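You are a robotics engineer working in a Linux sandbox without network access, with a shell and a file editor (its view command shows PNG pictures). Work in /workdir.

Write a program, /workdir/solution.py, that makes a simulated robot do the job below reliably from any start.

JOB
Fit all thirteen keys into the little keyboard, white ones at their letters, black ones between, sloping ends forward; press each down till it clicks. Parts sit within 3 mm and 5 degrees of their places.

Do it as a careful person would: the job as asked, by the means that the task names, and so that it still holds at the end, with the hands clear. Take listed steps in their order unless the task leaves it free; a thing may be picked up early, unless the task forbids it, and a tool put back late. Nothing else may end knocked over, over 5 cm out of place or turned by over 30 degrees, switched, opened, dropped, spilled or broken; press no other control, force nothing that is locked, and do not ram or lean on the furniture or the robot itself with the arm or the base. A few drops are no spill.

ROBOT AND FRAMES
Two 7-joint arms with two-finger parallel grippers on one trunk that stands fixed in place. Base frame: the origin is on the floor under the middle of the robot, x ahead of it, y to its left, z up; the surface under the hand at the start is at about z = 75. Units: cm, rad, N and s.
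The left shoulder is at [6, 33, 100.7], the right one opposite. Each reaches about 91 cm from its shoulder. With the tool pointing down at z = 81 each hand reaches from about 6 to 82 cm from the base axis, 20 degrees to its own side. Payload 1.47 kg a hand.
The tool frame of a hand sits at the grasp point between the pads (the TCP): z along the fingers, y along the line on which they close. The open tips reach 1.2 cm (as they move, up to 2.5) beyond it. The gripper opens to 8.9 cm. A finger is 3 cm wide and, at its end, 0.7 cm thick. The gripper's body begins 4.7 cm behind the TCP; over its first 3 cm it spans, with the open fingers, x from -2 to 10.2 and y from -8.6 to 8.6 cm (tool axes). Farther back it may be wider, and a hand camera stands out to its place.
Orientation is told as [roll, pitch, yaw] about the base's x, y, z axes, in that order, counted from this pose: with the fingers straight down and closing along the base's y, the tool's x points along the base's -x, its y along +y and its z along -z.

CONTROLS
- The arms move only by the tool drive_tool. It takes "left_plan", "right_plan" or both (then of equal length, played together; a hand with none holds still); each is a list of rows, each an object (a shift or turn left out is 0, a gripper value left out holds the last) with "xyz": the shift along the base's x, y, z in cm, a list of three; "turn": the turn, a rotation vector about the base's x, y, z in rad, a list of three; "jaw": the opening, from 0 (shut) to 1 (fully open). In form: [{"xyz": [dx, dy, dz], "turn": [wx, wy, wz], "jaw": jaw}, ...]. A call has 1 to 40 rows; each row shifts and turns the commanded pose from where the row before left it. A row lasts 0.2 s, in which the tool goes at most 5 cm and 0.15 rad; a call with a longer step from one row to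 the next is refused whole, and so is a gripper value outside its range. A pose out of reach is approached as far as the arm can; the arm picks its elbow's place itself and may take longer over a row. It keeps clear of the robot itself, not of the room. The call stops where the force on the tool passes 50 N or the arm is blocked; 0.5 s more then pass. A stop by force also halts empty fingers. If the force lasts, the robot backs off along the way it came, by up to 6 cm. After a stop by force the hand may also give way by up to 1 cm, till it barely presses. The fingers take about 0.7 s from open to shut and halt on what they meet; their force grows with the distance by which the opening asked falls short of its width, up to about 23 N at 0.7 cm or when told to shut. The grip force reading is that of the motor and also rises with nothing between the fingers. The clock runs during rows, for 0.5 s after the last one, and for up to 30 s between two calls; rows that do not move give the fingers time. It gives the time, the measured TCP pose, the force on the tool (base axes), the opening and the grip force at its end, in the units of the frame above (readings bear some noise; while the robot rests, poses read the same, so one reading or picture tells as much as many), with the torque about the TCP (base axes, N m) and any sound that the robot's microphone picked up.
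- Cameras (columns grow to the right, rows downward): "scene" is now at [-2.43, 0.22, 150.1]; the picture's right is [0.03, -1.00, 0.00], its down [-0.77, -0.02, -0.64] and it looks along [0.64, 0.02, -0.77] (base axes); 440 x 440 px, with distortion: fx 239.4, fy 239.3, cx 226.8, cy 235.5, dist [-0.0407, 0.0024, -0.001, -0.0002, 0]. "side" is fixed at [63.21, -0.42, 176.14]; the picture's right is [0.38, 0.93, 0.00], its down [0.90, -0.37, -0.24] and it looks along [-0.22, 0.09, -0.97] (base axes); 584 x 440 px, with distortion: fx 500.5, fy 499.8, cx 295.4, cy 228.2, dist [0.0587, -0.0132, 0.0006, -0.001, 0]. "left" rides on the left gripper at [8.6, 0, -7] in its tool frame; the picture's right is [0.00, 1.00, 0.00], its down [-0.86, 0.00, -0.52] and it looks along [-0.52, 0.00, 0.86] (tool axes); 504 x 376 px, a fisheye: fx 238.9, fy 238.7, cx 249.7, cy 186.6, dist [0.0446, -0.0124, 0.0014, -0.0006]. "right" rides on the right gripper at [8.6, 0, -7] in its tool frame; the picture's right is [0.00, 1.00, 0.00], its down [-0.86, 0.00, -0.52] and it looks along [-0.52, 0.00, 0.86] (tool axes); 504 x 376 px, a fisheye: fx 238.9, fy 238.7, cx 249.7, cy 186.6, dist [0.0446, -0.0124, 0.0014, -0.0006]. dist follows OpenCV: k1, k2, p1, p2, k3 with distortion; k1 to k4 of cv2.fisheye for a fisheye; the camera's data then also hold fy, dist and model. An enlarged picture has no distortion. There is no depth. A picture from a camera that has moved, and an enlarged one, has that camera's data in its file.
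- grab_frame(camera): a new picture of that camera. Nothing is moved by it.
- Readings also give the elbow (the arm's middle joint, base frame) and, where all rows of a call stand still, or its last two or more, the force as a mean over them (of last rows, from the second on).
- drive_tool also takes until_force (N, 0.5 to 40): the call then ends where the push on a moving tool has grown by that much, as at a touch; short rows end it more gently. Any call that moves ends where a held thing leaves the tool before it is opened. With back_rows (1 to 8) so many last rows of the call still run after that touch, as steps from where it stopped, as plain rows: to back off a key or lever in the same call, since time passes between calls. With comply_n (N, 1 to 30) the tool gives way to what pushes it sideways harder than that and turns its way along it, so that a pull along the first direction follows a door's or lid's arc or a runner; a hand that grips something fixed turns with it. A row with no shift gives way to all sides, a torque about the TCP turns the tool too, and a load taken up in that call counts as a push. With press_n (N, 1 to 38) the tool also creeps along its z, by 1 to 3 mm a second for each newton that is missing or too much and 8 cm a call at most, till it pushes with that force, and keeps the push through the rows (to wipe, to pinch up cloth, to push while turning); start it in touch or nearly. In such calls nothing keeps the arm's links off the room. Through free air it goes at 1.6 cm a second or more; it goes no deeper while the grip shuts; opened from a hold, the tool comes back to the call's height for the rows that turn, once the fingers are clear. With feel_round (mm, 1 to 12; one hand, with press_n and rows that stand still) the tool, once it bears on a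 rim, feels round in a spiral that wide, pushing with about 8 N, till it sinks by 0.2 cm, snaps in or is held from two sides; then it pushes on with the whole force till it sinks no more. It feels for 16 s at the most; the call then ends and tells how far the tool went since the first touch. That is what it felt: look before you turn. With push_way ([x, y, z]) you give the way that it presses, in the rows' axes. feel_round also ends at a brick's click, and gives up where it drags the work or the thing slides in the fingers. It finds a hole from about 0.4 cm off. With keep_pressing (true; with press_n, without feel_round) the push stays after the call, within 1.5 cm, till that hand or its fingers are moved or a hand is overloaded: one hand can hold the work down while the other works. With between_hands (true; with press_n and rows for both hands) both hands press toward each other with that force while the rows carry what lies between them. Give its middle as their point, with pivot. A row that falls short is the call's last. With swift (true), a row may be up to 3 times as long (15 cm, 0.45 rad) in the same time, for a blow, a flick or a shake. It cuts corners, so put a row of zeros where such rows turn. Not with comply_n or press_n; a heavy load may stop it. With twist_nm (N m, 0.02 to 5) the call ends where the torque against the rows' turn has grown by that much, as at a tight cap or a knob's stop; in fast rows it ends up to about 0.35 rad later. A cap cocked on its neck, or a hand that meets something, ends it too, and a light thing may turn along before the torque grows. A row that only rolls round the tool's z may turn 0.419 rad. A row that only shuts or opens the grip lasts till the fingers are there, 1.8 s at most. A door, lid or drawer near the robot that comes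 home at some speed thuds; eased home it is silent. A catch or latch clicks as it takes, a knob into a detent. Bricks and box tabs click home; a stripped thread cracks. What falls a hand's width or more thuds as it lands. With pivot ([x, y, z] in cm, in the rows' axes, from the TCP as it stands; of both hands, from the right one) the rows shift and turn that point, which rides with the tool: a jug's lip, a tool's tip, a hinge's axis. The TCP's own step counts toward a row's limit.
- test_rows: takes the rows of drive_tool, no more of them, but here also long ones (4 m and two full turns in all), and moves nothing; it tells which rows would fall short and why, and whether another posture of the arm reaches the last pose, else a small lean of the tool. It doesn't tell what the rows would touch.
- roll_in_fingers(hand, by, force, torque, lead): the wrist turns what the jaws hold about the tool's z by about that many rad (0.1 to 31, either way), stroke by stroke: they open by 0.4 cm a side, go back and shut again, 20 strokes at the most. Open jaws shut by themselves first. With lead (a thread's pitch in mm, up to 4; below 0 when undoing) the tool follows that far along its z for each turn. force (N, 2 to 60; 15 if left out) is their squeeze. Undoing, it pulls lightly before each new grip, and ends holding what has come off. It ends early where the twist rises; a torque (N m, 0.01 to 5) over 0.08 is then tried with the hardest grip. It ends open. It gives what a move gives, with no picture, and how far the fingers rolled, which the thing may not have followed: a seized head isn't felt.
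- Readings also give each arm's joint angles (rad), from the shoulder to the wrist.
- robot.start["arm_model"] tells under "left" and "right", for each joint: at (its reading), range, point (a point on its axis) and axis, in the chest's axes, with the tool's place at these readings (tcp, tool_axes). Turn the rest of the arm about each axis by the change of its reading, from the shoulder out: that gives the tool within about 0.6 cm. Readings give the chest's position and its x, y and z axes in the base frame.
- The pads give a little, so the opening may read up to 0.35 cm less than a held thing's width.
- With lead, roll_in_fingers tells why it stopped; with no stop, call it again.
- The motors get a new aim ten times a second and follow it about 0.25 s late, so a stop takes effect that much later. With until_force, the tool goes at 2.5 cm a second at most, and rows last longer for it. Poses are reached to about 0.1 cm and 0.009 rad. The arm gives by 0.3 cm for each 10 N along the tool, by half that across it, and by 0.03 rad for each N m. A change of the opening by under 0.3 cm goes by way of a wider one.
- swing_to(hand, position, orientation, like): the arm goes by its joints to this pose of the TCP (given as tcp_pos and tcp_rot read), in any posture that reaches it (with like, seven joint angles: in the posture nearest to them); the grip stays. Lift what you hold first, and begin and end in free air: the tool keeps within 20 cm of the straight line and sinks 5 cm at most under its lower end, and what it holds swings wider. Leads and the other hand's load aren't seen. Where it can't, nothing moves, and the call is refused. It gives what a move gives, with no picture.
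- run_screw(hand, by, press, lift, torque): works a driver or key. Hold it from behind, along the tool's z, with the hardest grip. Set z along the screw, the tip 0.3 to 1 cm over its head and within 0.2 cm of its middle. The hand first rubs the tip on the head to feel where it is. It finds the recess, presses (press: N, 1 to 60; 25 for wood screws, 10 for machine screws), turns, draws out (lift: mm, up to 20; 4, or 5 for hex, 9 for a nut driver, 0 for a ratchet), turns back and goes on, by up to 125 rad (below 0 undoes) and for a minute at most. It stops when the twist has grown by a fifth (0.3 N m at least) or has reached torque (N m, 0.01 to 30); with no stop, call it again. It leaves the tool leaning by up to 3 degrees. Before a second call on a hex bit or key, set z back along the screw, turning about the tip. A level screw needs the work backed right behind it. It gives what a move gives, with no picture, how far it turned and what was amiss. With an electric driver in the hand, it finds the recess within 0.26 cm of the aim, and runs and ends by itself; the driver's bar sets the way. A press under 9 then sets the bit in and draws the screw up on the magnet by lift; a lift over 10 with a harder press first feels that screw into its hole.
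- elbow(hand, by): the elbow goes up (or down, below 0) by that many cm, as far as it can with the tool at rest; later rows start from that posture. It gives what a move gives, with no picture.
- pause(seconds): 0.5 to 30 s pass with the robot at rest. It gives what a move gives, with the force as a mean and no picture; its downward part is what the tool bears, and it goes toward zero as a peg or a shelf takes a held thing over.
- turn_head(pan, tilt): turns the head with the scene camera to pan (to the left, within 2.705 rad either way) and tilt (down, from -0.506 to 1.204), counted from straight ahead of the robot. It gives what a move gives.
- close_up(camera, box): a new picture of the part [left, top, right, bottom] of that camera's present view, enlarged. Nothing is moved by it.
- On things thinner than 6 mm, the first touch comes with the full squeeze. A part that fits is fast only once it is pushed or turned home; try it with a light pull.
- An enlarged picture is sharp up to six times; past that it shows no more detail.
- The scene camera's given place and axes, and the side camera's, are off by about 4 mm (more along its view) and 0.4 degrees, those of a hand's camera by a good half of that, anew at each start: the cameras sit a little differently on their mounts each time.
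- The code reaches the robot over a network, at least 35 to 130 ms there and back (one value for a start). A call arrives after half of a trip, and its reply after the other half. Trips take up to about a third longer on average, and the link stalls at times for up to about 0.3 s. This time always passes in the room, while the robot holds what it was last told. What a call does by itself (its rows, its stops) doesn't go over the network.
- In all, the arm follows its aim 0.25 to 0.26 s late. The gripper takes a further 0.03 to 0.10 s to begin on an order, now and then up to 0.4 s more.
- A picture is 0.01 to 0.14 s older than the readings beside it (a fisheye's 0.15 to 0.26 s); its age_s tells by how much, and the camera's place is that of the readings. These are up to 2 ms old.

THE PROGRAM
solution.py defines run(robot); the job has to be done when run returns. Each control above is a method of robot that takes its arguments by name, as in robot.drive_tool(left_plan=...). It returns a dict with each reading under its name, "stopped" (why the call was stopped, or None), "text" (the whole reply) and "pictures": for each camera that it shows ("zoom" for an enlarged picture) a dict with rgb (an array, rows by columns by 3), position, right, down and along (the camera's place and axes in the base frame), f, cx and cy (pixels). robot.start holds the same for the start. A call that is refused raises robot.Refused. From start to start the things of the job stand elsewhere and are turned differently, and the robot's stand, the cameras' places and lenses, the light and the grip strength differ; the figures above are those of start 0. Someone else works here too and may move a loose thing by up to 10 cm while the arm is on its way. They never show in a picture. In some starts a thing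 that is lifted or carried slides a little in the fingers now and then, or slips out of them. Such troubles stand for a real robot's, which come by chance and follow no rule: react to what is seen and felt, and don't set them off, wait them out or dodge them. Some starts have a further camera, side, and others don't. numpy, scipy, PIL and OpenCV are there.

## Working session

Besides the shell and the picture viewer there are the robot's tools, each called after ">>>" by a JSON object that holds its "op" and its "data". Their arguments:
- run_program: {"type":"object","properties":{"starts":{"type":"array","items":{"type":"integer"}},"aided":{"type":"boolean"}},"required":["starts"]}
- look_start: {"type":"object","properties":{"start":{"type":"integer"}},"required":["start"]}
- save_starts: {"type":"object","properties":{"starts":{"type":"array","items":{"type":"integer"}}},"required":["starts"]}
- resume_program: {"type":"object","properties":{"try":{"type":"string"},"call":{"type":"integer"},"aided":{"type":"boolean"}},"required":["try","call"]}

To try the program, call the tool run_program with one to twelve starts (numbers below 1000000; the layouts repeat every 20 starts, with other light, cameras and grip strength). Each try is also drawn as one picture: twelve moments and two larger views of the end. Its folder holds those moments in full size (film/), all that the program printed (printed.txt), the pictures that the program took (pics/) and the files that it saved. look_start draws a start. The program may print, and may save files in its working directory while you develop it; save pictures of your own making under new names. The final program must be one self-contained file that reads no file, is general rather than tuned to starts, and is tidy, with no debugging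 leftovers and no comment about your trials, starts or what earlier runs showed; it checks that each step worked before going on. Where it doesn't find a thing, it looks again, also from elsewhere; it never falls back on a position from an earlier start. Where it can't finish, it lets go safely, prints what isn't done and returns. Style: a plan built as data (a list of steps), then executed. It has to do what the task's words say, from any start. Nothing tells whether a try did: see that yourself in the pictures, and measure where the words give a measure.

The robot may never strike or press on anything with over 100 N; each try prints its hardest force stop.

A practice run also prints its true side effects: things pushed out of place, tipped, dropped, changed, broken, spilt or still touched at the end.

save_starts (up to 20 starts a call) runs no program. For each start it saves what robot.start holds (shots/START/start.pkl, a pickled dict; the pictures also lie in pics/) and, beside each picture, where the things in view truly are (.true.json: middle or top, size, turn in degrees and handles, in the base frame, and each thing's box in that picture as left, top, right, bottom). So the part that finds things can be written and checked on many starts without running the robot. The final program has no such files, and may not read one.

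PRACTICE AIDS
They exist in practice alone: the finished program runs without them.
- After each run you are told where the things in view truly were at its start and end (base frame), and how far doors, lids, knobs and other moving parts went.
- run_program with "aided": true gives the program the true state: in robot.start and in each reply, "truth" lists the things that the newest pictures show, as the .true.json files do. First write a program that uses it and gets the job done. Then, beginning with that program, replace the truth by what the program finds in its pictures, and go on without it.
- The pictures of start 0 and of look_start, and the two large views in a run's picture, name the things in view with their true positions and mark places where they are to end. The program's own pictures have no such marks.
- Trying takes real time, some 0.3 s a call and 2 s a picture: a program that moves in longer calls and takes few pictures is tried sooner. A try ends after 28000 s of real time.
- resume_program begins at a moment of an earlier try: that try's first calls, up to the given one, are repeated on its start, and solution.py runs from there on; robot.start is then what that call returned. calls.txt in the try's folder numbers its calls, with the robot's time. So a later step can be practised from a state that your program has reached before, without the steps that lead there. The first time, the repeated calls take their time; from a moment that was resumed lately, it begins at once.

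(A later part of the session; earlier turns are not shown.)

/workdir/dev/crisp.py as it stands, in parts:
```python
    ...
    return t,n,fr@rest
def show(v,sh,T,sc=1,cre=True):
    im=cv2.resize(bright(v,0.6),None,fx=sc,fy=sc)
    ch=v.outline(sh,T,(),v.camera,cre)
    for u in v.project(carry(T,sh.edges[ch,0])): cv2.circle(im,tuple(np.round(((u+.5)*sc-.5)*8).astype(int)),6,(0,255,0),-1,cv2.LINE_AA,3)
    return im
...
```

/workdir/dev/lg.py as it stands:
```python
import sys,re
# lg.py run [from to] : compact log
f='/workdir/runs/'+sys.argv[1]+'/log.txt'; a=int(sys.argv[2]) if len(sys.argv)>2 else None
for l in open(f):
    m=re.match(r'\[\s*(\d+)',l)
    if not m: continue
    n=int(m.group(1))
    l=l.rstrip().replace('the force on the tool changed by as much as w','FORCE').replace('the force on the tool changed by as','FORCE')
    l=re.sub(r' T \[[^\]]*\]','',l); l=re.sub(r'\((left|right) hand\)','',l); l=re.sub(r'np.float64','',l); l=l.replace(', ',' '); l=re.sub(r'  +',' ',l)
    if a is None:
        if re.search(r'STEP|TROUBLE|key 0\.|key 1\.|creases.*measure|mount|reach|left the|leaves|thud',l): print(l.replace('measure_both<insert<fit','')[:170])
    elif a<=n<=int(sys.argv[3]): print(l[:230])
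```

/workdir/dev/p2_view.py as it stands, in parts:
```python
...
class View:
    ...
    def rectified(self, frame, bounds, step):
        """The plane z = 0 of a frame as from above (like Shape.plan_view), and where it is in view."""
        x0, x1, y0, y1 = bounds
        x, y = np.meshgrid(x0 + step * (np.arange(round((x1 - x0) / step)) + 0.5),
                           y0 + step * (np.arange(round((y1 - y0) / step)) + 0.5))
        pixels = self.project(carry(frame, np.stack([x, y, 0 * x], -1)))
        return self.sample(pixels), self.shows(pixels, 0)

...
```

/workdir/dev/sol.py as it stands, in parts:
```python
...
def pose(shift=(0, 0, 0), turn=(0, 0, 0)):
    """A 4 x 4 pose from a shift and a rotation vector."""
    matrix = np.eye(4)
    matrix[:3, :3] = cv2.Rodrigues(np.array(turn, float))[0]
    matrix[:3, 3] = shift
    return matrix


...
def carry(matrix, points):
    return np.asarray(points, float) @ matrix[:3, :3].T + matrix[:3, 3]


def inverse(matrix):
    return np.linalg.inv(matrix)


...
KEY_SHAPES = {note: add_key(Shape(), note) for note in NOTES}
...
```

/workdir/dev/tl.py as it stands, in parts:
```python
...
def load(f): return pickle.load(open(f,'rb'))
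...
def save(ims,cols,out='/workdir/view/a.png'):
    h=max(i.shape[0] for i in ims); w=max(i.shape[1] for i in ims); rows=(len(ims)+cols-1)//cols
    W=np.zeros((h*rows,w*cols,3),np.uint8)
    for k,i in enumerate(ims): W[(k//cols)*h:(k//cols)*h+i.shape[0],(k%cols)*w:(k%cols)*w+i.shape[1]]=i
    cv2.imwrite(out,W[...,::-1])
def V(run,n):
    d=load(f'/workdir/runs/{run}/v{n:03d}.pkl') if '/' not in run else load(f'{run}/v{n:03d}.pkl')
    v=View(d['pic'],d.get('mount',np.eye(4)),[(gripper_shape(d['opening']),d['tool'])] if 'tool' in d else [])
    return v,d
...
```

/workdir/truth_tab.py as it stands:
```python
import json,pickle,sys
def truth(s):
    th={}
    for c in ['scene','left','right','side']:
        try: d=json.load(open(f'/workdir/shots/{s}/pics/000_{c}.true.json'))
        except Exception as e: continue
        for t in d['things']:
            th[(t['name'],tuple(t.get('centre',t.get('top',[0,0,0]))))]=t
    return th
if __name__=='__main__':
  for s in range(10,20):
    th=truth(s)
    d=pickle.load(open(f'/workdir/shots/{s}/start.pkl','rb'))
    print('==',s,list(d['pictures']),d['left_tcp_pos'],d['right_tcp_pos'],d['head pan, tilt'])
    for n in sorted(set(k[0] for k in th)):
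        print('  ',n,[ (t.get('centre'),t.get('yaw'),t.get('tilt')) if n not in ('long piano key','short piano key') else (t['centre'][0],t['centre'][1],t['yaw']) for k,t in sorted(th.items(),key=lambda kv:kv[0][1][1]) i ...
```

```bash
cd /workdir/dev && python3 - <<'E'
import re,glob,collections
for f in sorted(glob.glob('/workdir/runs/008_*/log.txt')):
    out=[]; 
    for l in open(f):
        if 'STEP fit' in l: out.append([l.split('STEP fit ')[1].strip(),0,''])
        if 'pic' in l and 'measure_both' in l and '[' in l.split('pic')[1]: out[-1][1]+=1
        if 'TROUBLE' in l and out: out[-1][2]=l.split('TROUBLE')[1].strip()[:22]
    print(f[14:25],' '.join(f"{a}:{b}" + (f"({c})" if c and b else '') for a,b,c in out if b>1 or b and c))
E
python3 lg.py 008_start35 170 300 | grep -v 'fit meas.*body' | sed -n 1,75p | cut -c1-170
```

```text
008_start24 F#:2
008_start25 
008_start26 C#:2 F#:2
008_start27 C#:2
008_start28 D#:2
008_start29 G#:2 A#:2
008_start31 D#:2
008_start32 A#:2
008_start33 F#:2
008_start35 D#:4 F#:2
008_start37 C#:3
008_start39 C#:6(the key does not go on) C#:4
[170 281.5] l move<pick<fit 9 [54.71 19.59 79.11] [-0.004 -0.122 0.012] F [0.0 -0.9 0.7] w 2.38 q7 -2.955 el 126
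[171 282.7] l set_fingers<pick<fit 2 [54.71 19.56 79.22] [-0.005 -0.122 0.012] F [0.8 -1.6 2.4] w 1.26 q7 -2.955 el 127
[172 284.7] l move<rise<travel 7 [54.79 19.47 84.98] [-0.004 -0.115 0.011] F [0.2 0.4 -0.1] w 1.26 q7 -2.899 el 128
[173 288.3] l move<travel<insert 15 [59.38 -13.5 85.09] [0.004 -0.122 -0.005] F [0.5 -1.1 -0.1] w 1.26 q7 -2.442 el 114
[174 288.3] pic 38 look<measure_both<insert
[175 288.3] pic 39 [155 8 371 331] look<measure_both<insert
[175 288.3] fit measure_both<insert<fit key 0.82 [-0.11 0.03 0.03 -0.4 0.17 -0.88]
[176 289.8] l move<insert<fit 3 [59.3 -13.54 83.82] [-0.006 -0.121 -0.004] F [0.8 -0.7 -0.2] w 1.26 q7 -2.442 el 114
[177 291.6] l move<insert<fit 6 [59.08 -13.64 82.7] [-0.006 -0.121 -0.004] F [0.1 0.0 -1.4] w 1.26 q7 -2.438 el 114
[178 292.8] l move<settle<insert 2 [59.24 -13.46 82.73] [0.003 -0.122 0.005] F [0.2 -0.7 -0.1] w 1.26 q7 -2.436 el 114
[179 293.8] l move<settle<insert 2 [59.28 -13.3 82.7] [0.003 -0.122 0.005] F [0.1 1.0 0.3] w 1.26 q7 -2.438 el 114
[180 295.6] l move<insert<fit 6 [59.32 -13.37 82.04] [-0.005 -0.128 0.0] F [0.6 -2.8 -0.2] w 1.26 q7 -2.443 el 114
[181 296.8] l set_fingers<let_go<fit 2 [59.36 -13.29 82.02] [-0.005 -0.128 0.0] F [-0.9 -0.4 0.5] w 1.85 q7 -2.445 el 114
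[182 298.0] l move<press<fit 3 [59.37 -13.24 83.83] [-0.005 -0.128 0.0] F [0.0 0.3 0.6] w 1.85 q7 -2.445 el 115
[183 299.1] l move<press<fit 2 [58.48 -13.28 83.8] [0.005 -0.119 -0.008] F [1.0 -0.1 -0.1] w 0.0 q7 -2.442 el 115
[184 302.0] l move<press<fit 16 [58.56 -13.28 82.31] [0.004 -0.12 -0.009] F [-0.5 -0.8 0.9] w 0.0 q7 -2.438 el 115 heard: snap stopped in row 11 : FORCEas asked; the
[184 302.0] STEP fit high C
[185 303.2] l move<rise<park 3 [58.46 -13.15 84.88] [0.004 -0.122 -0.009] F [-0.1 -0.3 0.8] w 0.0 q7 -2.436 el 116
[186 307.2] l move<park<travel 17 [32.88 45.04 97.88] [-0.007 0.0 1.017] F [0.4 -0.2 0.3] w 0.0 q7 -2.131 el 124
[187 310.0] r move<travel<inspect 11 [53.89 -29.21 84.2] [0.0 -0.002 -0.024] F [-0.3 0.2 -0.7] w 4.46 q7 -2.918 el 128
[188 310.0] pic 40 [192 21 318 279] look<inspect<fit
[188 310.0] read high C [0.91 0.45] [ 45.71 -29.05 75.79 -159.76]
[189 311.6] r move<pick<fit 4 [53.96 -29.29 81.73] [0.0 0.0 -0.024] F [0.0 0.0 0.4] w 3.47 q7 -2.873 el 127
[190 313.6] r move<pick<fit 7 [54.04 -29.37 79.37] [0.0 0.0 -0.024] F [0.6 -0.2 0.2] w 3.47 q7 -2.841 el 127
[191 314.8] r set_fingers<pick<fit 2 [54.04 -29.35 79.39] [0.0 0.0 -0.024] F [0.5 0.4 0.3] w 2.23 q7 -2.841 el 127
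[192 316.8] r move<rise<travel 7 [54.01 -29.35 85.08] [0.0 0.0 -0.026] F [0.0 -0.5 -0.3] w 2.23 q7 -2.918 el 128
[193 319.2] r move<travel<insert 9 [59.67 -15.2 85.07] [0.0 0.002 -0.009] F [0.3 0.4 -0.7] w 2.23 q7 -2.599 el 124
[194 319.2] pic 41 look<measure_both<insert
[195 319.2] pic 42 [167 13 349 337] look<measure_both<insert
[195 319.2] fit measure_both<insert<fit key 0.85 [ 0.08 0.03 -0.02 0.25 0.15 -0.07]
[196 320.6] r move<insert<fit 3 [59.46 -15.45 83.95] [0.0 0.0 -0.009] F [-0.5 0.8 -0.6] w 2.23 q7 -2.594 el 124
[197 322.4] r move<insert<fit 6 [59.58 -15.5 82.87] [0.0 0.002 0.002] F [0.3 -0.6 -0.1] w 2.23 q7 -2.597 el 123
[198 323.4] r move<settle<insert 2 [59.61 -15.31 82.86] [0.0 0.002 0.002] F [-0.5 0.8 1.0] w 2.23 q7 -2.594 el 124
[199 324.4] r move<settle<insert 2 [59.6 -15.31 82.85] [0.0 0.002 -0.007] F [0.0 0.2 0.2] w 2.23 q7 -2.585 el 124
[200 325.4] r move<settle<insert 2 [59.67 -15.27 82.85] [0.0 0.002 -0.007] F [-0.2 -0.2 -0.5] w 2.23 q7 -2.585 el 123
[201 327.2] r move<insert<fit 6 [59.68 -15.26 82.23] [0.0 0.002 -0.007] F [-0.1 0.2 -1.0] w 2.23 q7 -2.58 el 123
[202 328.5] r set_fingers<let_go<fit 2 [59.67 -15.26 82.24] [-0.005 0.004 -0.002] F [0.1 -0.5 0.6] w 2.88 q7 -2.581 el 123
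[203 329.7] r move<press<fit 3 [59.7 -15.28 83.9] [-0.005 0.002 -0.002] F [-0.1 -0.3 -0.1] w 2.88 q7 -2.592 el 124
[204 330.7] r move<press<fit 2 [58.72 -15.29 83.62] [-0.005 0.002 -0.002] F [-0.2 -0.2 0.3] w 0.0 q7 -2.588 el 124
[205 333.3] r move<press<fit 16 [58.77 -15.19 82.16] [-0.005 0.004 -0.002] F [0.0 -0.8 0.4] w 0.0 q7 -2.574 el 123 heard: snap stopped in row 10 : FORCEas asked; the
[205 333.3] STEP fit C#
[206 334.5] r move<rise<park 3 [58.71 -15.28 84.97] [-0.005 0.002 -0.002] F [-0.4 -0.1 1.0] w 0.0 q7 -2.597 el 125
[207 337.5] r move<park<travel 12 [33.02 -44.88 97.84] [0.009 -0.002 -1.02] F [0.0 0.4 0.3] w 0.0 q7 -2.658 el 127
[208 340.9] l move<travel<inspect 13 [69.12 21.38 84.1] [-0.002 -0.002 0.192] F [0.4 0.0 0.0] w 3.41 q7 -2.986 el 118
[209 340.9] pic 43 [185 77 307 270] look<inspect<fit
[209 340.9] read C# [0.99 0.69] [ 73.67 22.22 75.87 176. ]
[209 340.9] creases inspect<fit<run 0.69 [ 0. -0. 0.]
[209 340.9] creases inspect<fit<run 0.57 [-0.47 -0. 0. ]
[210 346.8] l move<travel<inspect 26 [69.14 21.41 84.36] [-0.003 0.002 -2.957] F [-0.1 -0.7 -0.7] w 3.41 q7 -0.044 el 115
[211 346.8] pic 44 [187 75 308 267] look<inspect<fit
[211 346.8] read C# [0.9 0.79] [ 73.64 22.29 75.89 175.99]
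[211 346.8] creases inspect<fit<run 0.57 [ 0.08 -0. 0. ]
[211 346.8] creases inspect<fit<run 0.45 [-0.63 -0. 0. ]
[212 348.4] l move<pick<fit 4 [69.15 21.32 81.97] [-0.004 0.0 -2.948] F [-0.1 0.3 -0.1] w 2.38 q7 -0.052 el 113
[213 350.6] l move<pick<fit 8 [69.04 21.44 79.53] [-0.006 0.0 -2.948] F [0.8 0.9 0.5] w 2.38 q7 -0.065 el 113
[214 351.8] l set_fingers<pick<fit 2 [69.04 21.43 79.54] [-0.004 0.0 -2.957] F [0.3 -0.7 0.1] w 1.25 q7 -0.073 el 113
[215 353.8] l move<rise<travel 7 [69.03 21.44 85.1] [-0.006 0.0 -2.957] F [0.7 -0.2 -0.1] w 1.25 q7 -0.04 el 115
[216 359.8] l move<travel<insert 27 [59.57 0.21 85.55] [0.003 -0.002 0.004] F [-0.2 0.6 0.5] w 1.25 q7 -2.772 el 120
[217 359.8] pic 45 look<measure_both<insert
[218 359.8] pic 46 [173 90 318 345] look<measure_both<insert
[218 359.8] creases measure_both<insert<fit 0.73 [ 0.1 0. -1. ]
[218 359.8] fit measure_both<insert<fit key 0.93 [-0.07 0. -0. -0. -0.23 -0.79]
[219 361.2] l move<insert<fit 3 [60.86 0.27 84.03] [0.003 -0.011 0.003] F [-0.6 0.4 -0.2] w 1.25 q7 -2.784 el 119
[220 362.3] l move<settle<insert 2 [60.82 0.31 83.7] [0.003 -0.011 0.003] F [1.1 -0.7 0.8] w 1.25 q7 -2.798 el 119
[221 365.2] l move<insert<fit 11 [60.81 0.27 82.22] [0.003 -0.011 0.003] F [-0.8 -0.2 1.1] w 1.25 q7 -2.8 el 119 stopped in row 11 : FORCEas asked; the
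[222 366.4] l set_fingers<let_go<fit 2 [60.82 0.27 82.23] [0.003 -0.011 0.003] F [-0.2 -0.5 0.2] w 1.84 q7 -2.8 el 119
[223 367.8] l move<press<fit 4 [60.73 0.28 84.9] [0.001 -0.011 0.003] F [0.0 0.2 -0.6] w 1.89 q7 -2.786 el 119
[224 368.8] l move<press<fit 2 [60.87 0.35 84.77] [-0.004 0.0 -0.005] F [-0.9 0.1 0.5] w 0.0 q7 -2.803 el 119
[225 371.5] l move<press<fit 16 [60.89 0.28 83.25] [-0.004 0.002 -0.005] F [-0.4 -0.2 0.4] w 0.0 q7 -2.801 el 119 heard: snap stopped in row 10 : FORCEas asked; the
[225 371.5] STEP fit D#
[226 372.6] l move<rise<travel 2 [60.87 0.27 84.71] [0.003 0.004 -0.004] F [0.3 0.6 -0.1] w 0.0 q7 -2.789 el 119
[227 374.4] l move<travel<inspect 6 [68.45 10.52 84.44] [0.002 -0.004 -0.117] F [0.5 0.3 -0.8] w 3.4 q7 -3.07 el 117
[228 374.4] pic 47 [186 76 307 267] look<inspect<fit
[228 374.4] read D# [0.93 0.87] [ 64.05 11.05 75.82 -168.19]
[228 374.4] creases inspect<fit<run 0.66 [ 0.02 -0. 0. ]
```

```bash
cd /workdir/dev && cat > t18.py <<'E'
from tl import *
from crisp import show
ims=[]
for run,n in [('008_start35',49),('008_start35',61),('008_start26',45),('008_start39',68),('008_start31',70),('008_start27',39)]:
    v,d=V(run,n); ims.append(show(v,KEY_SHAPES[d['note']],d['tool']@d['hold'],2)[:,250:750])
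save(ims,6)
E
sed -i 's/^def show(v,sh,T,sc=1,cre=True):/def show(v,sh,T,sc=1,cre=True):/' crisp.py; python3 t18.py; python3 -c "
import cv2; a=cv2.imread('/workdir/view/a.png'); cv2.imwrite('/workdir/view/a.png',cv2.resize(a,None,fx=.66,fy=.66,interpolation=cv2.INTER_AREA))"
```

```text
(no output)
```

View /workdir/view/a.png

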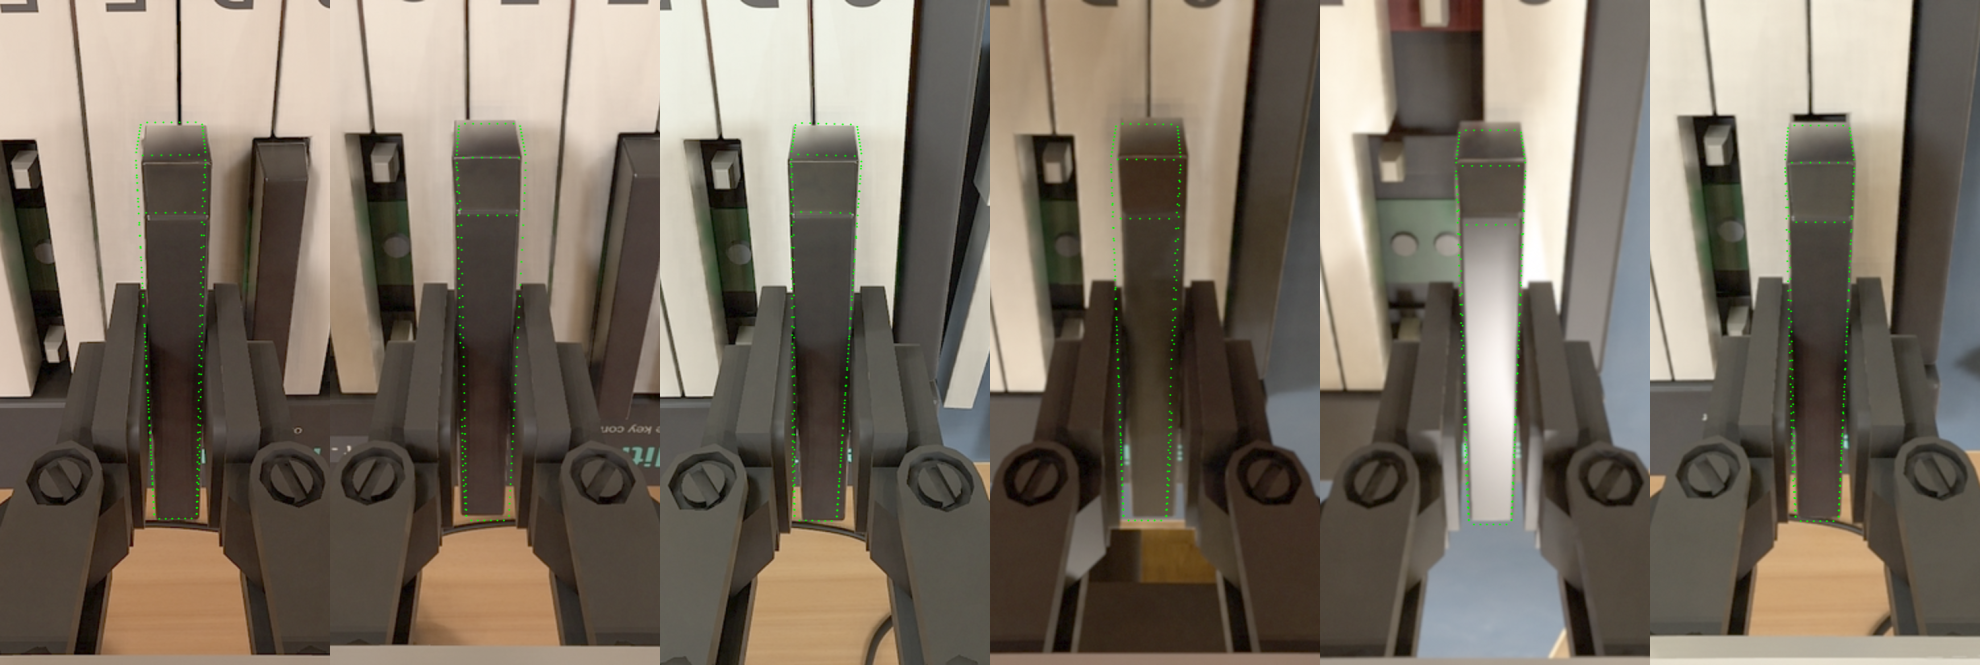

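```bash
cd /workdir/dev && cat > t17.py <<'E'
from tl import *
def match_creases(view, placed, A, B, C):
    step, pivot = 0.025, np.array([4.5, 1.7])
    _, eye_y, eye_z = carry(inverse(placed), view.camera[:3, 3])
    line = view.rectified(placed @ pose((0, 0, 2.9)), (-0.3, 0.3, -4, 13), step)[0].mean(1)
    rise = np.linalg.norm(np.gradient(line, axis=0), axis=1) / np.sqrt(line.mean(1) + 40)
    rise = ndimage.gaussian_filter1d(ndimage.maximum_filter1d(rise, 3), 1.0)
    ridge = rise / (rise + 0.8)
    shift, lift, pitch = np.meshgrid(np.linspace(-0.8, 0.8, 65), np.linspace(-0.9, 0.1, 21), np.linspace(-0.2, 0.2, 81))
    strength = -sum(w*np.log1p((x / usual) ** 2) for x, usual,w in ((shift, 0.15,A), (lift, 0.1,B), (pitch, 0.01,C)))
    for y, z in [(0, 0), (0.03, 1.72), (0.5, 2.9), (9.02, 2.9)] - pivot:
        y, z = pivot[0] + shift + y - z * pitch, pivot[1] + lift + z + y * pitch
        seen_at = eye_y + (y - eye_y) * (eye_z - 2.9) / (eye_z - z)
        strength = strength + np.interp((seen_at + 4) / step - 0.5, np.arange(len(ridge)), ridge) / 4
    best = strength.argmax()
    return np.array([strength.max(),shift.flat[best], lift.flat[best],pitch.flat[best]])
idx=load('index.pkl'); R=[]; last=None
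for i,(run,n,where,note,kind,tr) in enumerate(idx):
    if not('measure_both' in where and kind=='zoom' and '#' in note and run>'007' and 'inspect' in idx[i-2][2]): continue
    v,d=V(run,n); key=d['tool']@d['hold']
    r=np.concatenate([match_creases(v,key,*p) for p in ((.05,.03,.03),(.05,.05,.04),(.08,.04,.04))]); R.append(r)
    if np.abs(r[[2,6,10]]).max()>0.11 or np.abs(r[[3,7,11]]).max()>0.016 or np.abs(r[[1,5,9]]).max()>0.16: print(run,n,r)
print(len(R)); print(np.percentile(R,[0,10,50,90,100],axis=0))
E
python3 t17.py
```

```text
007_start1 50 [ 0.633  0.025 -0.4    0.     0.577  0.    -0.35  -0.005  0.604  0.025 -0.4    0.   ]
008_start31 81 [ 0.64   0.275  0.    -0.005  0.638  0.275  0.    -0.005  0.594  0.25   0.     0.   ]
008_start31 84 [ 0.642  0.125  0.05  -0.01   0.64   0.175  0.    -0.005  0.617  0.125  0.05  -0.01 ]
008_start32 54 [ 0.587 -0.05  -0.4    0.     0.53  -0.05  -0.4    0.     0.556 -0.05  -0.4    0.   ]
69
[[ 0.521 -0.15  -0.4   -0.01   0.521 -0.15  -0.4   -0.005  0.514 -0.15  -0.4   -0.01 ]
 [ 0.587 -0.055 -0.01  -0.005  0.574 -0.05   0.    -0.005  0.574 -0.05   0.    -0.005]
 [ 0.673  0.025  0.     0.     0.668  0.025  0.     0.     0.666  0.025  0.     0.   ]
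 [ 0.721  0.075  0.05   0.005  0.718  0.1    0.05   0.005  0.719  0.055  0.05   0.001]
 [ 0.756  0.275  0.1    0.01   0.756  0.275  0.1    0.01   0.755  0.25   0.1    0.01 ]]
```

```bash
cd /workdir; ls; ls dev; wc -l dev/p*.py; cat dev/p1_model.py
```

```text
ba1.py
dev
edge0.py
explib.py
fitb.py
fitkb.py
fitkb2.py
fitunder.py
fitw.py
fix0.npy
geo.py
kin.py
letters.py
mont.py
pics
runs
shots
solution.py
start0
sweep.py
truth_tab.py
view
M0.npy
build.sh
crisp.py
devhook.py
ds.py
ed.py
explore5.py
index.pkl
lg.py
mk.sh
p1_model.py
p2_view.py
p3_spot.py
p4_hand.py
p5_job.py
sol.py
sol_old.py
t10.py
t11.py
t12.py
t13.py
t14.py
t15.py
t16.py
t17.py
t18.py
t2.py
t3.py
t4.py
t5.py
t6.py
t7.py
t8.py
t9.py
t_kb.py
tl.py
tr.py
x1.py
x2.py
  245 dev/p1_model.py
  224 dev/p2_view.py
  112 dev/p3_spot.py
  124 dev/p4_hand.py
  445 dev/p5_job.py
 1150 total
"""Fit the thirteen keys into the little keyboard and press each one down till it clicks.

The hand cameras find the keyboard and the keys by matching models of them to the pictures. Each
key is gripped from above, measured again in the fingers together with the keyboard, lowered onto
its two pegs, let go and pressed home with the shut fingertips. Units: cm, rad, N.
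"""
import functools
import itertools

import cv2
import numpy as np
from scipy import ndimage
from scipy.optimize import linear_sum_assignment
from scipy.spatial.transform import Rotation


# ------------------------------------------------------------------------------------------ poses

def pose(shift=(0, 0, 0), turn=(0, 0, 0)):
    """A 4 x 4 pose from a shift and a rotation vector."""
    matrix = np.eye(4)
    matrix[:3, :3] = cv2.Rodrigues(np.array(turn, float))[0]
    matrix[:3, 3] = shift
    return matrix


def level(x, y, z, yaw):
    return pose((x, y, z), (0, 0, yaw))


def lifted(matrix, height):
    return pose((0, 0, height)) @ matrix


def carry(matrix, points):
    return np.asarray(points, float) @ matrix[:3, :3].T + matrix[:3, 3]


def inverse(matrix):
    return np.linalg.inv(matrix)


def turn_between(start, end):
    return Rotation.from_matrix(end[:3, :3] @ start[:3, :3].T).as_rotvec()


def unit(vectors):
    return vectors / np.linalg.norm(vectors, axis=-1, keepdims=True)


def wrapped(angle):
    return (angle + np.pi) % (2 * np.pi) - np.pi


# ----------------------------------------------------------------------------------------- models
# Keyboard axes: x from its middle to the player's right, y backward from the front of the white
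# keys, z up from the board. A key's axes are alike, from the front of its base, in line with its
# rear socket.

IVORY, EBONY, INK = (205, 198, 180), (28, 26, 26), (70, 68, 68)
CASE, FELT, CIRCUIT, CONTACT = (58, 57, 57), (112, 52, 54), (58, 104, 70), (135, 133, 133)
BOARD, GRIPPER = (80, 98, 122), (60, 58, 52)

PITCH = 2.35
NOTES = ['C', 'C#', 'D', 'D#', 'E', 'F', 'F#', 'G', 'G#', 'A', 'A#', 'B', 'high C']
WHITES = [note for note in NOTES if '#' not in note]
BLACKS = [note for note in NOTES if '#' in note]
LANES = np.array([3 / 5] * 5 + [4 / 7] * 7 + [1]) * PITCH
LANE_WIDTH = dict(zip(NOTES, LANES))
LANE_X = dict(zip(NOTES, np.cumsum(LANES) - LANES / 2 - 4 * PITCH))
HEAD_X = {note: (i - 3.5) * PITCH for i, note in enumerate(WHITES)}
SEAT_Z, PEG_TOP, CHEEK_TOP, WHITE_TOP, HOUSING_TOP = 2.1, 3.2, 3.2, 3.9, 4.1
CASE_OUTLINE = (-11.2, 11.2, -2.0, 19.0)
KEY_LETTER_Y, KEY_LETTER_SIZE = 1.215, 1.07

# Outlines of the printed letters in hundredths of a cm; further outlines are holes.
LETTERS = {
    'C': [[-21, 52, -36, 44, -46, 33, -50, 24, -53, 7, -50, -22, -39, -39, -22, -50, -9, -53, 12, -53,
           28, -48, 43, -35, 48, -23, 29, -16, 23, -25, 11, -34, -10, -34, -21, -25, -27, -15, -29, 0,
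           -26, 19, -15, 33, -2, 37, 13, 35, 24, 26, 27, 20, 48, 27, 41, 39, 25, 51, -3, 54]],
    'D': [[-51, 54, -51, -54, 6, -53, 29, -43, 43, -26, 48, -11, 47, 18, 36, 38, 19, 50, 2, 54],
          [-26, 36, -1, 36, 15, 27, 23, 10, 23, -8, 16, -24, 2, -35, -26, -36]],
    'E': [[-46, 53, -46, -53, 43, -53, 43, -37, -22, -37, -22, -8, 36, -8, 36, 10, -22, 10, -22, 37,
           40, 37, 40, 53]],
    'F': [[40, 53, -40, 53, -40, -53, -17, -53, -17, -14, 38, -14, 38, 3, -17, 3, -17, 36, 40, 36]],
    'G': [[-14, 53, -35, 45, -51, 26, -55, 8, -55, -8, -51, -26, -34, -46, -15, -53, 8, -54, 35, -46,
           50, -35, 50, 3, 2, 3, 2, -14, 28, -14, 28, -27, 14, -35, 3, -37, -12, -35, -21, -29, -28, -19,
           -31, -8, -31, 9, -27, 22, -16, 33, -9, 36, 7, 36, 16, 32, 26, 21, 47, 28, 36, 43, 24, 50, 4, 54]],
    'A': [[-15, 53, -55, -53, -31, -53, -21, -27, 18, -27, 27, -53, 51, -53, 12, 53],
          [-2, 33, 13, -10, -17, -10]],
    'B': [[-47, 52, -47, -53, 17, -54, 39, -46, 49, -31, 49, -18, 41, -5, 27, 1, 42, 17, 42, 34, 37, 43,
           28, 49, 17, 52],
          [-24, -8, 14, -8, 23, -14, 26, -25, 20, -34, 13, -37, -24, -37],
          [-24, 36, 13, 35, 19, 27, 19, 18, 8, 10, -24, 10]],
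}


class Shape:
    """Convex blocks and flat marks, with points along the edges that a camera can measure."""

    def __init__(self):
        self.planes = np.zeros((0, 10, 4))   # per block: outward normals and offsets of its faces
        self.colours = np.zeros((0, 3))      # per block
        self.corners = np.zeros((0, 3))
        self.edges = np.zeros((0, 4, 3))     # point, tangent, normals of the near and far face
        self.owners = np.zeros(0, int)       # the block of each edge point, -1 on a mark
        self.signs = np.zeros(0)             # 1 where the inner side is the lighter, else -1
        self.patches = []                    # outlines and colours as seen from above

    def add_block(self, rings, colour, traced=None):
        """Stack rectangles (left, right, front, back, z). Edges to measure: 'all', 'top' or none."""
        corners = np.array([[(x0, y0, z), (x1, y0, z), (x1, y1, z), (x0, y1, z)]
                            for x0, x1, y0, y1, z in rings], float).reshape(-1, 3)
        top = len(corners) - 4
        faces = [(top, top + 1, top + 2, top + 3), (3, 2, 1, 0)]
        faces += [(k + i, k + (i + 1) % 4, k + 4 + (i + 1) % 4, k + 4 + i)
                  for k in range(0, top, 4) for i in range(4)]
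        quads = corners[np.array(faces)]
        normals = unit(np.cross(quads[:, 2] - quads[:, 0], quads[:, 3] - quads[:, 1]))
        planes = np.c_[normals, (normals * quads[:, 0]).sum(1)]
        sides = {(face[i - 1], face[i]): k for k, face in enumerate(faces) for i in range(4)}
        for (a, b), k in sides.items():
            if traced == 'all' or (traced == 'top' and k == 0):
                self.trace(corners[a], corners[b], normals[k], normals[sides[b, a]], len(self.planes), colour)
        self.planes = np.r_[self.planes, [np.resize(planes, (10, 4))]]
        self.colours = np.r_[self.colours, [colour]]
        self.corners = np.r_[self.corners, corners]
        self.patches.append(([np.c_[corners[:4, :2], corners[top:, 2]]], colour))

    def add_box(self, x0, x1, y0, y1, z0, z1, colour, traced=None):
        self.add_block([(x0, x1, y0, y1, z0), (x0, x1, y0, y1, z1)], colour, traced)

    def add_mark(self, outlines, centre, colour):
        """A flat mark that faces up; its outlines run with the mark on their left."""
        outlines = [np.c_[outline, np.zeros(len(outline))] + centre for outline in outlines]
        for outline in outlines:
            for start, end in zip(outline, np.roll(outline, -1, axis=0)):
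                self.trace(start, end, (0, 0, 1), (0, 0, -1), -1, colour)
        self.patches.append((outlines, colour))

    def add_letter(self, letter, centre, size, colour):
        self.add_mark([np.reshape(outline, (-1, 2)) * size / 100 for outline in LETTERS[letter]], centre, colour)

    def trace(self, start, end, near, far, owner, colour):
        length = np.linalg.norm(end - start)
        count = int(length / 0.17) if length < 2.5 else int(length / 0.25)
        shares = (np.arange(count) + 0.75) / (count + 0.5)
        points = [(start + (end - start) * share, (end - start) / length, near, far) for share in shares]
        self.edges = np.r_[self.edges, np.reshape(points, (-1, 4, 3))]
        self.owners = np.r_[self.owners, [owner] * count].astype(int)
        self.signs = np.r_[self.signs, [1 if min(colour) > 100 else -1] * count]

    def depths(self, origin, rays):
        """How far each ray runs to each block; infinite where it misses."""
        normals = self.planes[..., :3].reshape(-1, 3).astype(np.float32)
        slopes = normals @ rays.T.astype(np.float32)
        gaps = (self.planes[..., 3].ravel() - normals @ origin).astype(np.float32)
        steps = (gaps[:, None] / np.where(slopes == 0, 1e-9, slopes)).reshape(len(self.planes), 10, len(rays))
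        entering = slopes.reshape(steps.shape) < 0
        enter = np.where(entering, steps, -np.inf).max(1)
        leave = np.where(entering, np.inf, steps).min(1)
        return np.where((enter < leave) & (leave > 0), enter, np.inf).T

    def plan_view(self, bounds, step, ground):
        """A picture from above, x to the right and y downward."""
        x0, x1, y0, y1 = bounds
        size = (round((x1 - x0) / step), round((y1 - y0) / step))
        picture = np.full((size[1] * 4, size[0] * 4, 3), ground, np.uint8)
        for outlines, colour in sorted(self.patches, key=lambda patch: patch[0][0][0, 2]):
            cv2.fillPoly(picture, [np.round((outline[:, :2] - (x0, y0)) * 4 / step - 0.5).astype(np.int32)
                                   for outline in outlines], colour)
        return cv2.resize(picture, size, interpolation=cv2.INTER_AREA).astype(np.float32)


def add_key(shape, note, origin=(0, 0, 0), traced='all'):
    x, y, z = origin
    if note in BLACKS:
        shape.add_block([(x - 0.62, x + 0.62, y, y + 9.05, z), (x - 0.62, x + 0.62, y, y + 9.05, z + 1.7),
                         (x - 0.515, x + 0.515, y + 0.5, y + 9.05, z + 2.9)], EBONY, traced)
    else:
        head, half = x + HEAD_X[note] - LANE_X[note], LANE_WIDTH[note] / 2 - 0.05
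        shape.add_box(head - 1.125, head + 1.125, y, y + 4.8, z, z + 1.8, IVORY, traced)
        shape.add_box(x - half, x + half, y + 4.7, y + 14, z, z + 1.8, IVORY, traced)
        shape.add_letter(note[-1], (head, y + KEY_LETTER_Y, z + 1.81), KEY_LETTER_SIZE, INK)
    return shape


def seat(note):
    """Where a key belongs, in the keyboard's axes."""
    return pose((LANE_X[note], 4.975 if note in BLACKS else 0, SEAT_Z))


def keyboard_shape(seated):
    shape = Shape()
    left, right, front, back = CASE_OUTLINE
    shape.add_box(left, right, front, back, 0, 1.8, CASE)
    shape.add_box(left, -9.5, -0.1, 14.2, 1.8, CHEEK_TOP, CASE)
    shape.add_box(9.5, right, -0.1, 14.2, 1.8, CHEEK_TOP, CASE)
    shape.add_box(left, right, 14.2, back, 1.8, HOUSING_TOP, CASE)
    shape.add_box(-9.4, 9.4, 1.3, 2.7, 1.8, SEAT_Z, FELT)
    shape.add_box(-9.4, 9.4, 7.8, 11.0, 1.8, 1.9, CIRCUIT)
    circle = 0.45 * np.array([(np.cos(a), np.sin(a)) for a in np.arange(12) * np.pi / 6])
    for note in WHITES:
        shape.add_letter(note[-1], (HEAD_X[note], -0.93, 1.83), 1.0, IVORY)
    for note in NOTES:
        if note in seated:
            add_key(shape, note, seat(note)[:3, 3], 'top' if note in WHITES else None)
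            continue
        shape.patches.append(([np.c_[circle + (LANE_X[note], 9.4), np.full(12, 2.0)]], CONTACT))
        for x, y in ((HEAD_X[note], 2.0) if note in WHITES else (LANE_X[note], 6.2), (LANE_X[note], 12.8)):
            shank = (x - 0.3, x + 0.3, y - 0.4, y + 0.4)
            shape.add_block([(*shank, SEAT_Z), (*shank, PEG_TOP - 0.24),
                             (x - 0.18, x + 0.18, y - 0.28, y + 0.28, PEG_TOP)], IVORY, 'all')
    return shape


TIP, FINGER_WIDTH, FINGER_THICKNESS, FULL_OPENING = 2.45, 3.0, 0.7, 8.9


def gripper_shape(opening):
    """What the gripper hides from its own camera, in the tool's axes."""
    shape = Shape()
    for side in (1, -1):
        shape.add_box(-1.6, 1.6, *sorted(side * (opening / 2 + np.array([0.06, 0.9]))), -1, TIP + 0.1, GRIPPER)
        shape.add_box(-1.9, 1.9, *sorted(side * (opening / 2 + np.array([0.06, 2.4]))), -2.5, 0.2, GRIPPER)
        shape.add_box(-1.9, 1.9, *sorted(side * (opening / 2 + np.array([0.06, 7.0]))), -6, -2.0, GRIPPER)
    shape.add_box(-2, 2.6, -7, 7, -9, -4.2, GRIPPER)
    return shape


KEY_SHAPES = {note: add_key(Shape(), note) for note in NOTES}
ROLLS = [pose(turn=(0, -k * np.pi / 2, 0)) for k in range(4)]   # they bring each long face up, the top first


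def face_up(placed):
    return int(np.argmax([(placed @ inverse(roll))[2, 2] for roll in ROLLS]))


def resting(note, face):
    """How a key lies with one face up: its pose in a level frame on the board under its middle."""
    corners = carry(ROLLS[face], KEY_SHAPES[note].corners)
    step = corners[8:, 2].min() - corners[:8, 2].min() if note in WHITES else 0
    rest = pose(turn=(-np.arctan(step / 9.2), 0, 0)) @ ROLLS[face]
    corners = carry(rest, KEY_SHAPES[note].corners)
    return pose((*-(corners.min(0) + corners.max(0))[:2] / 2, -corners[:, 2].min())) @ rest
```

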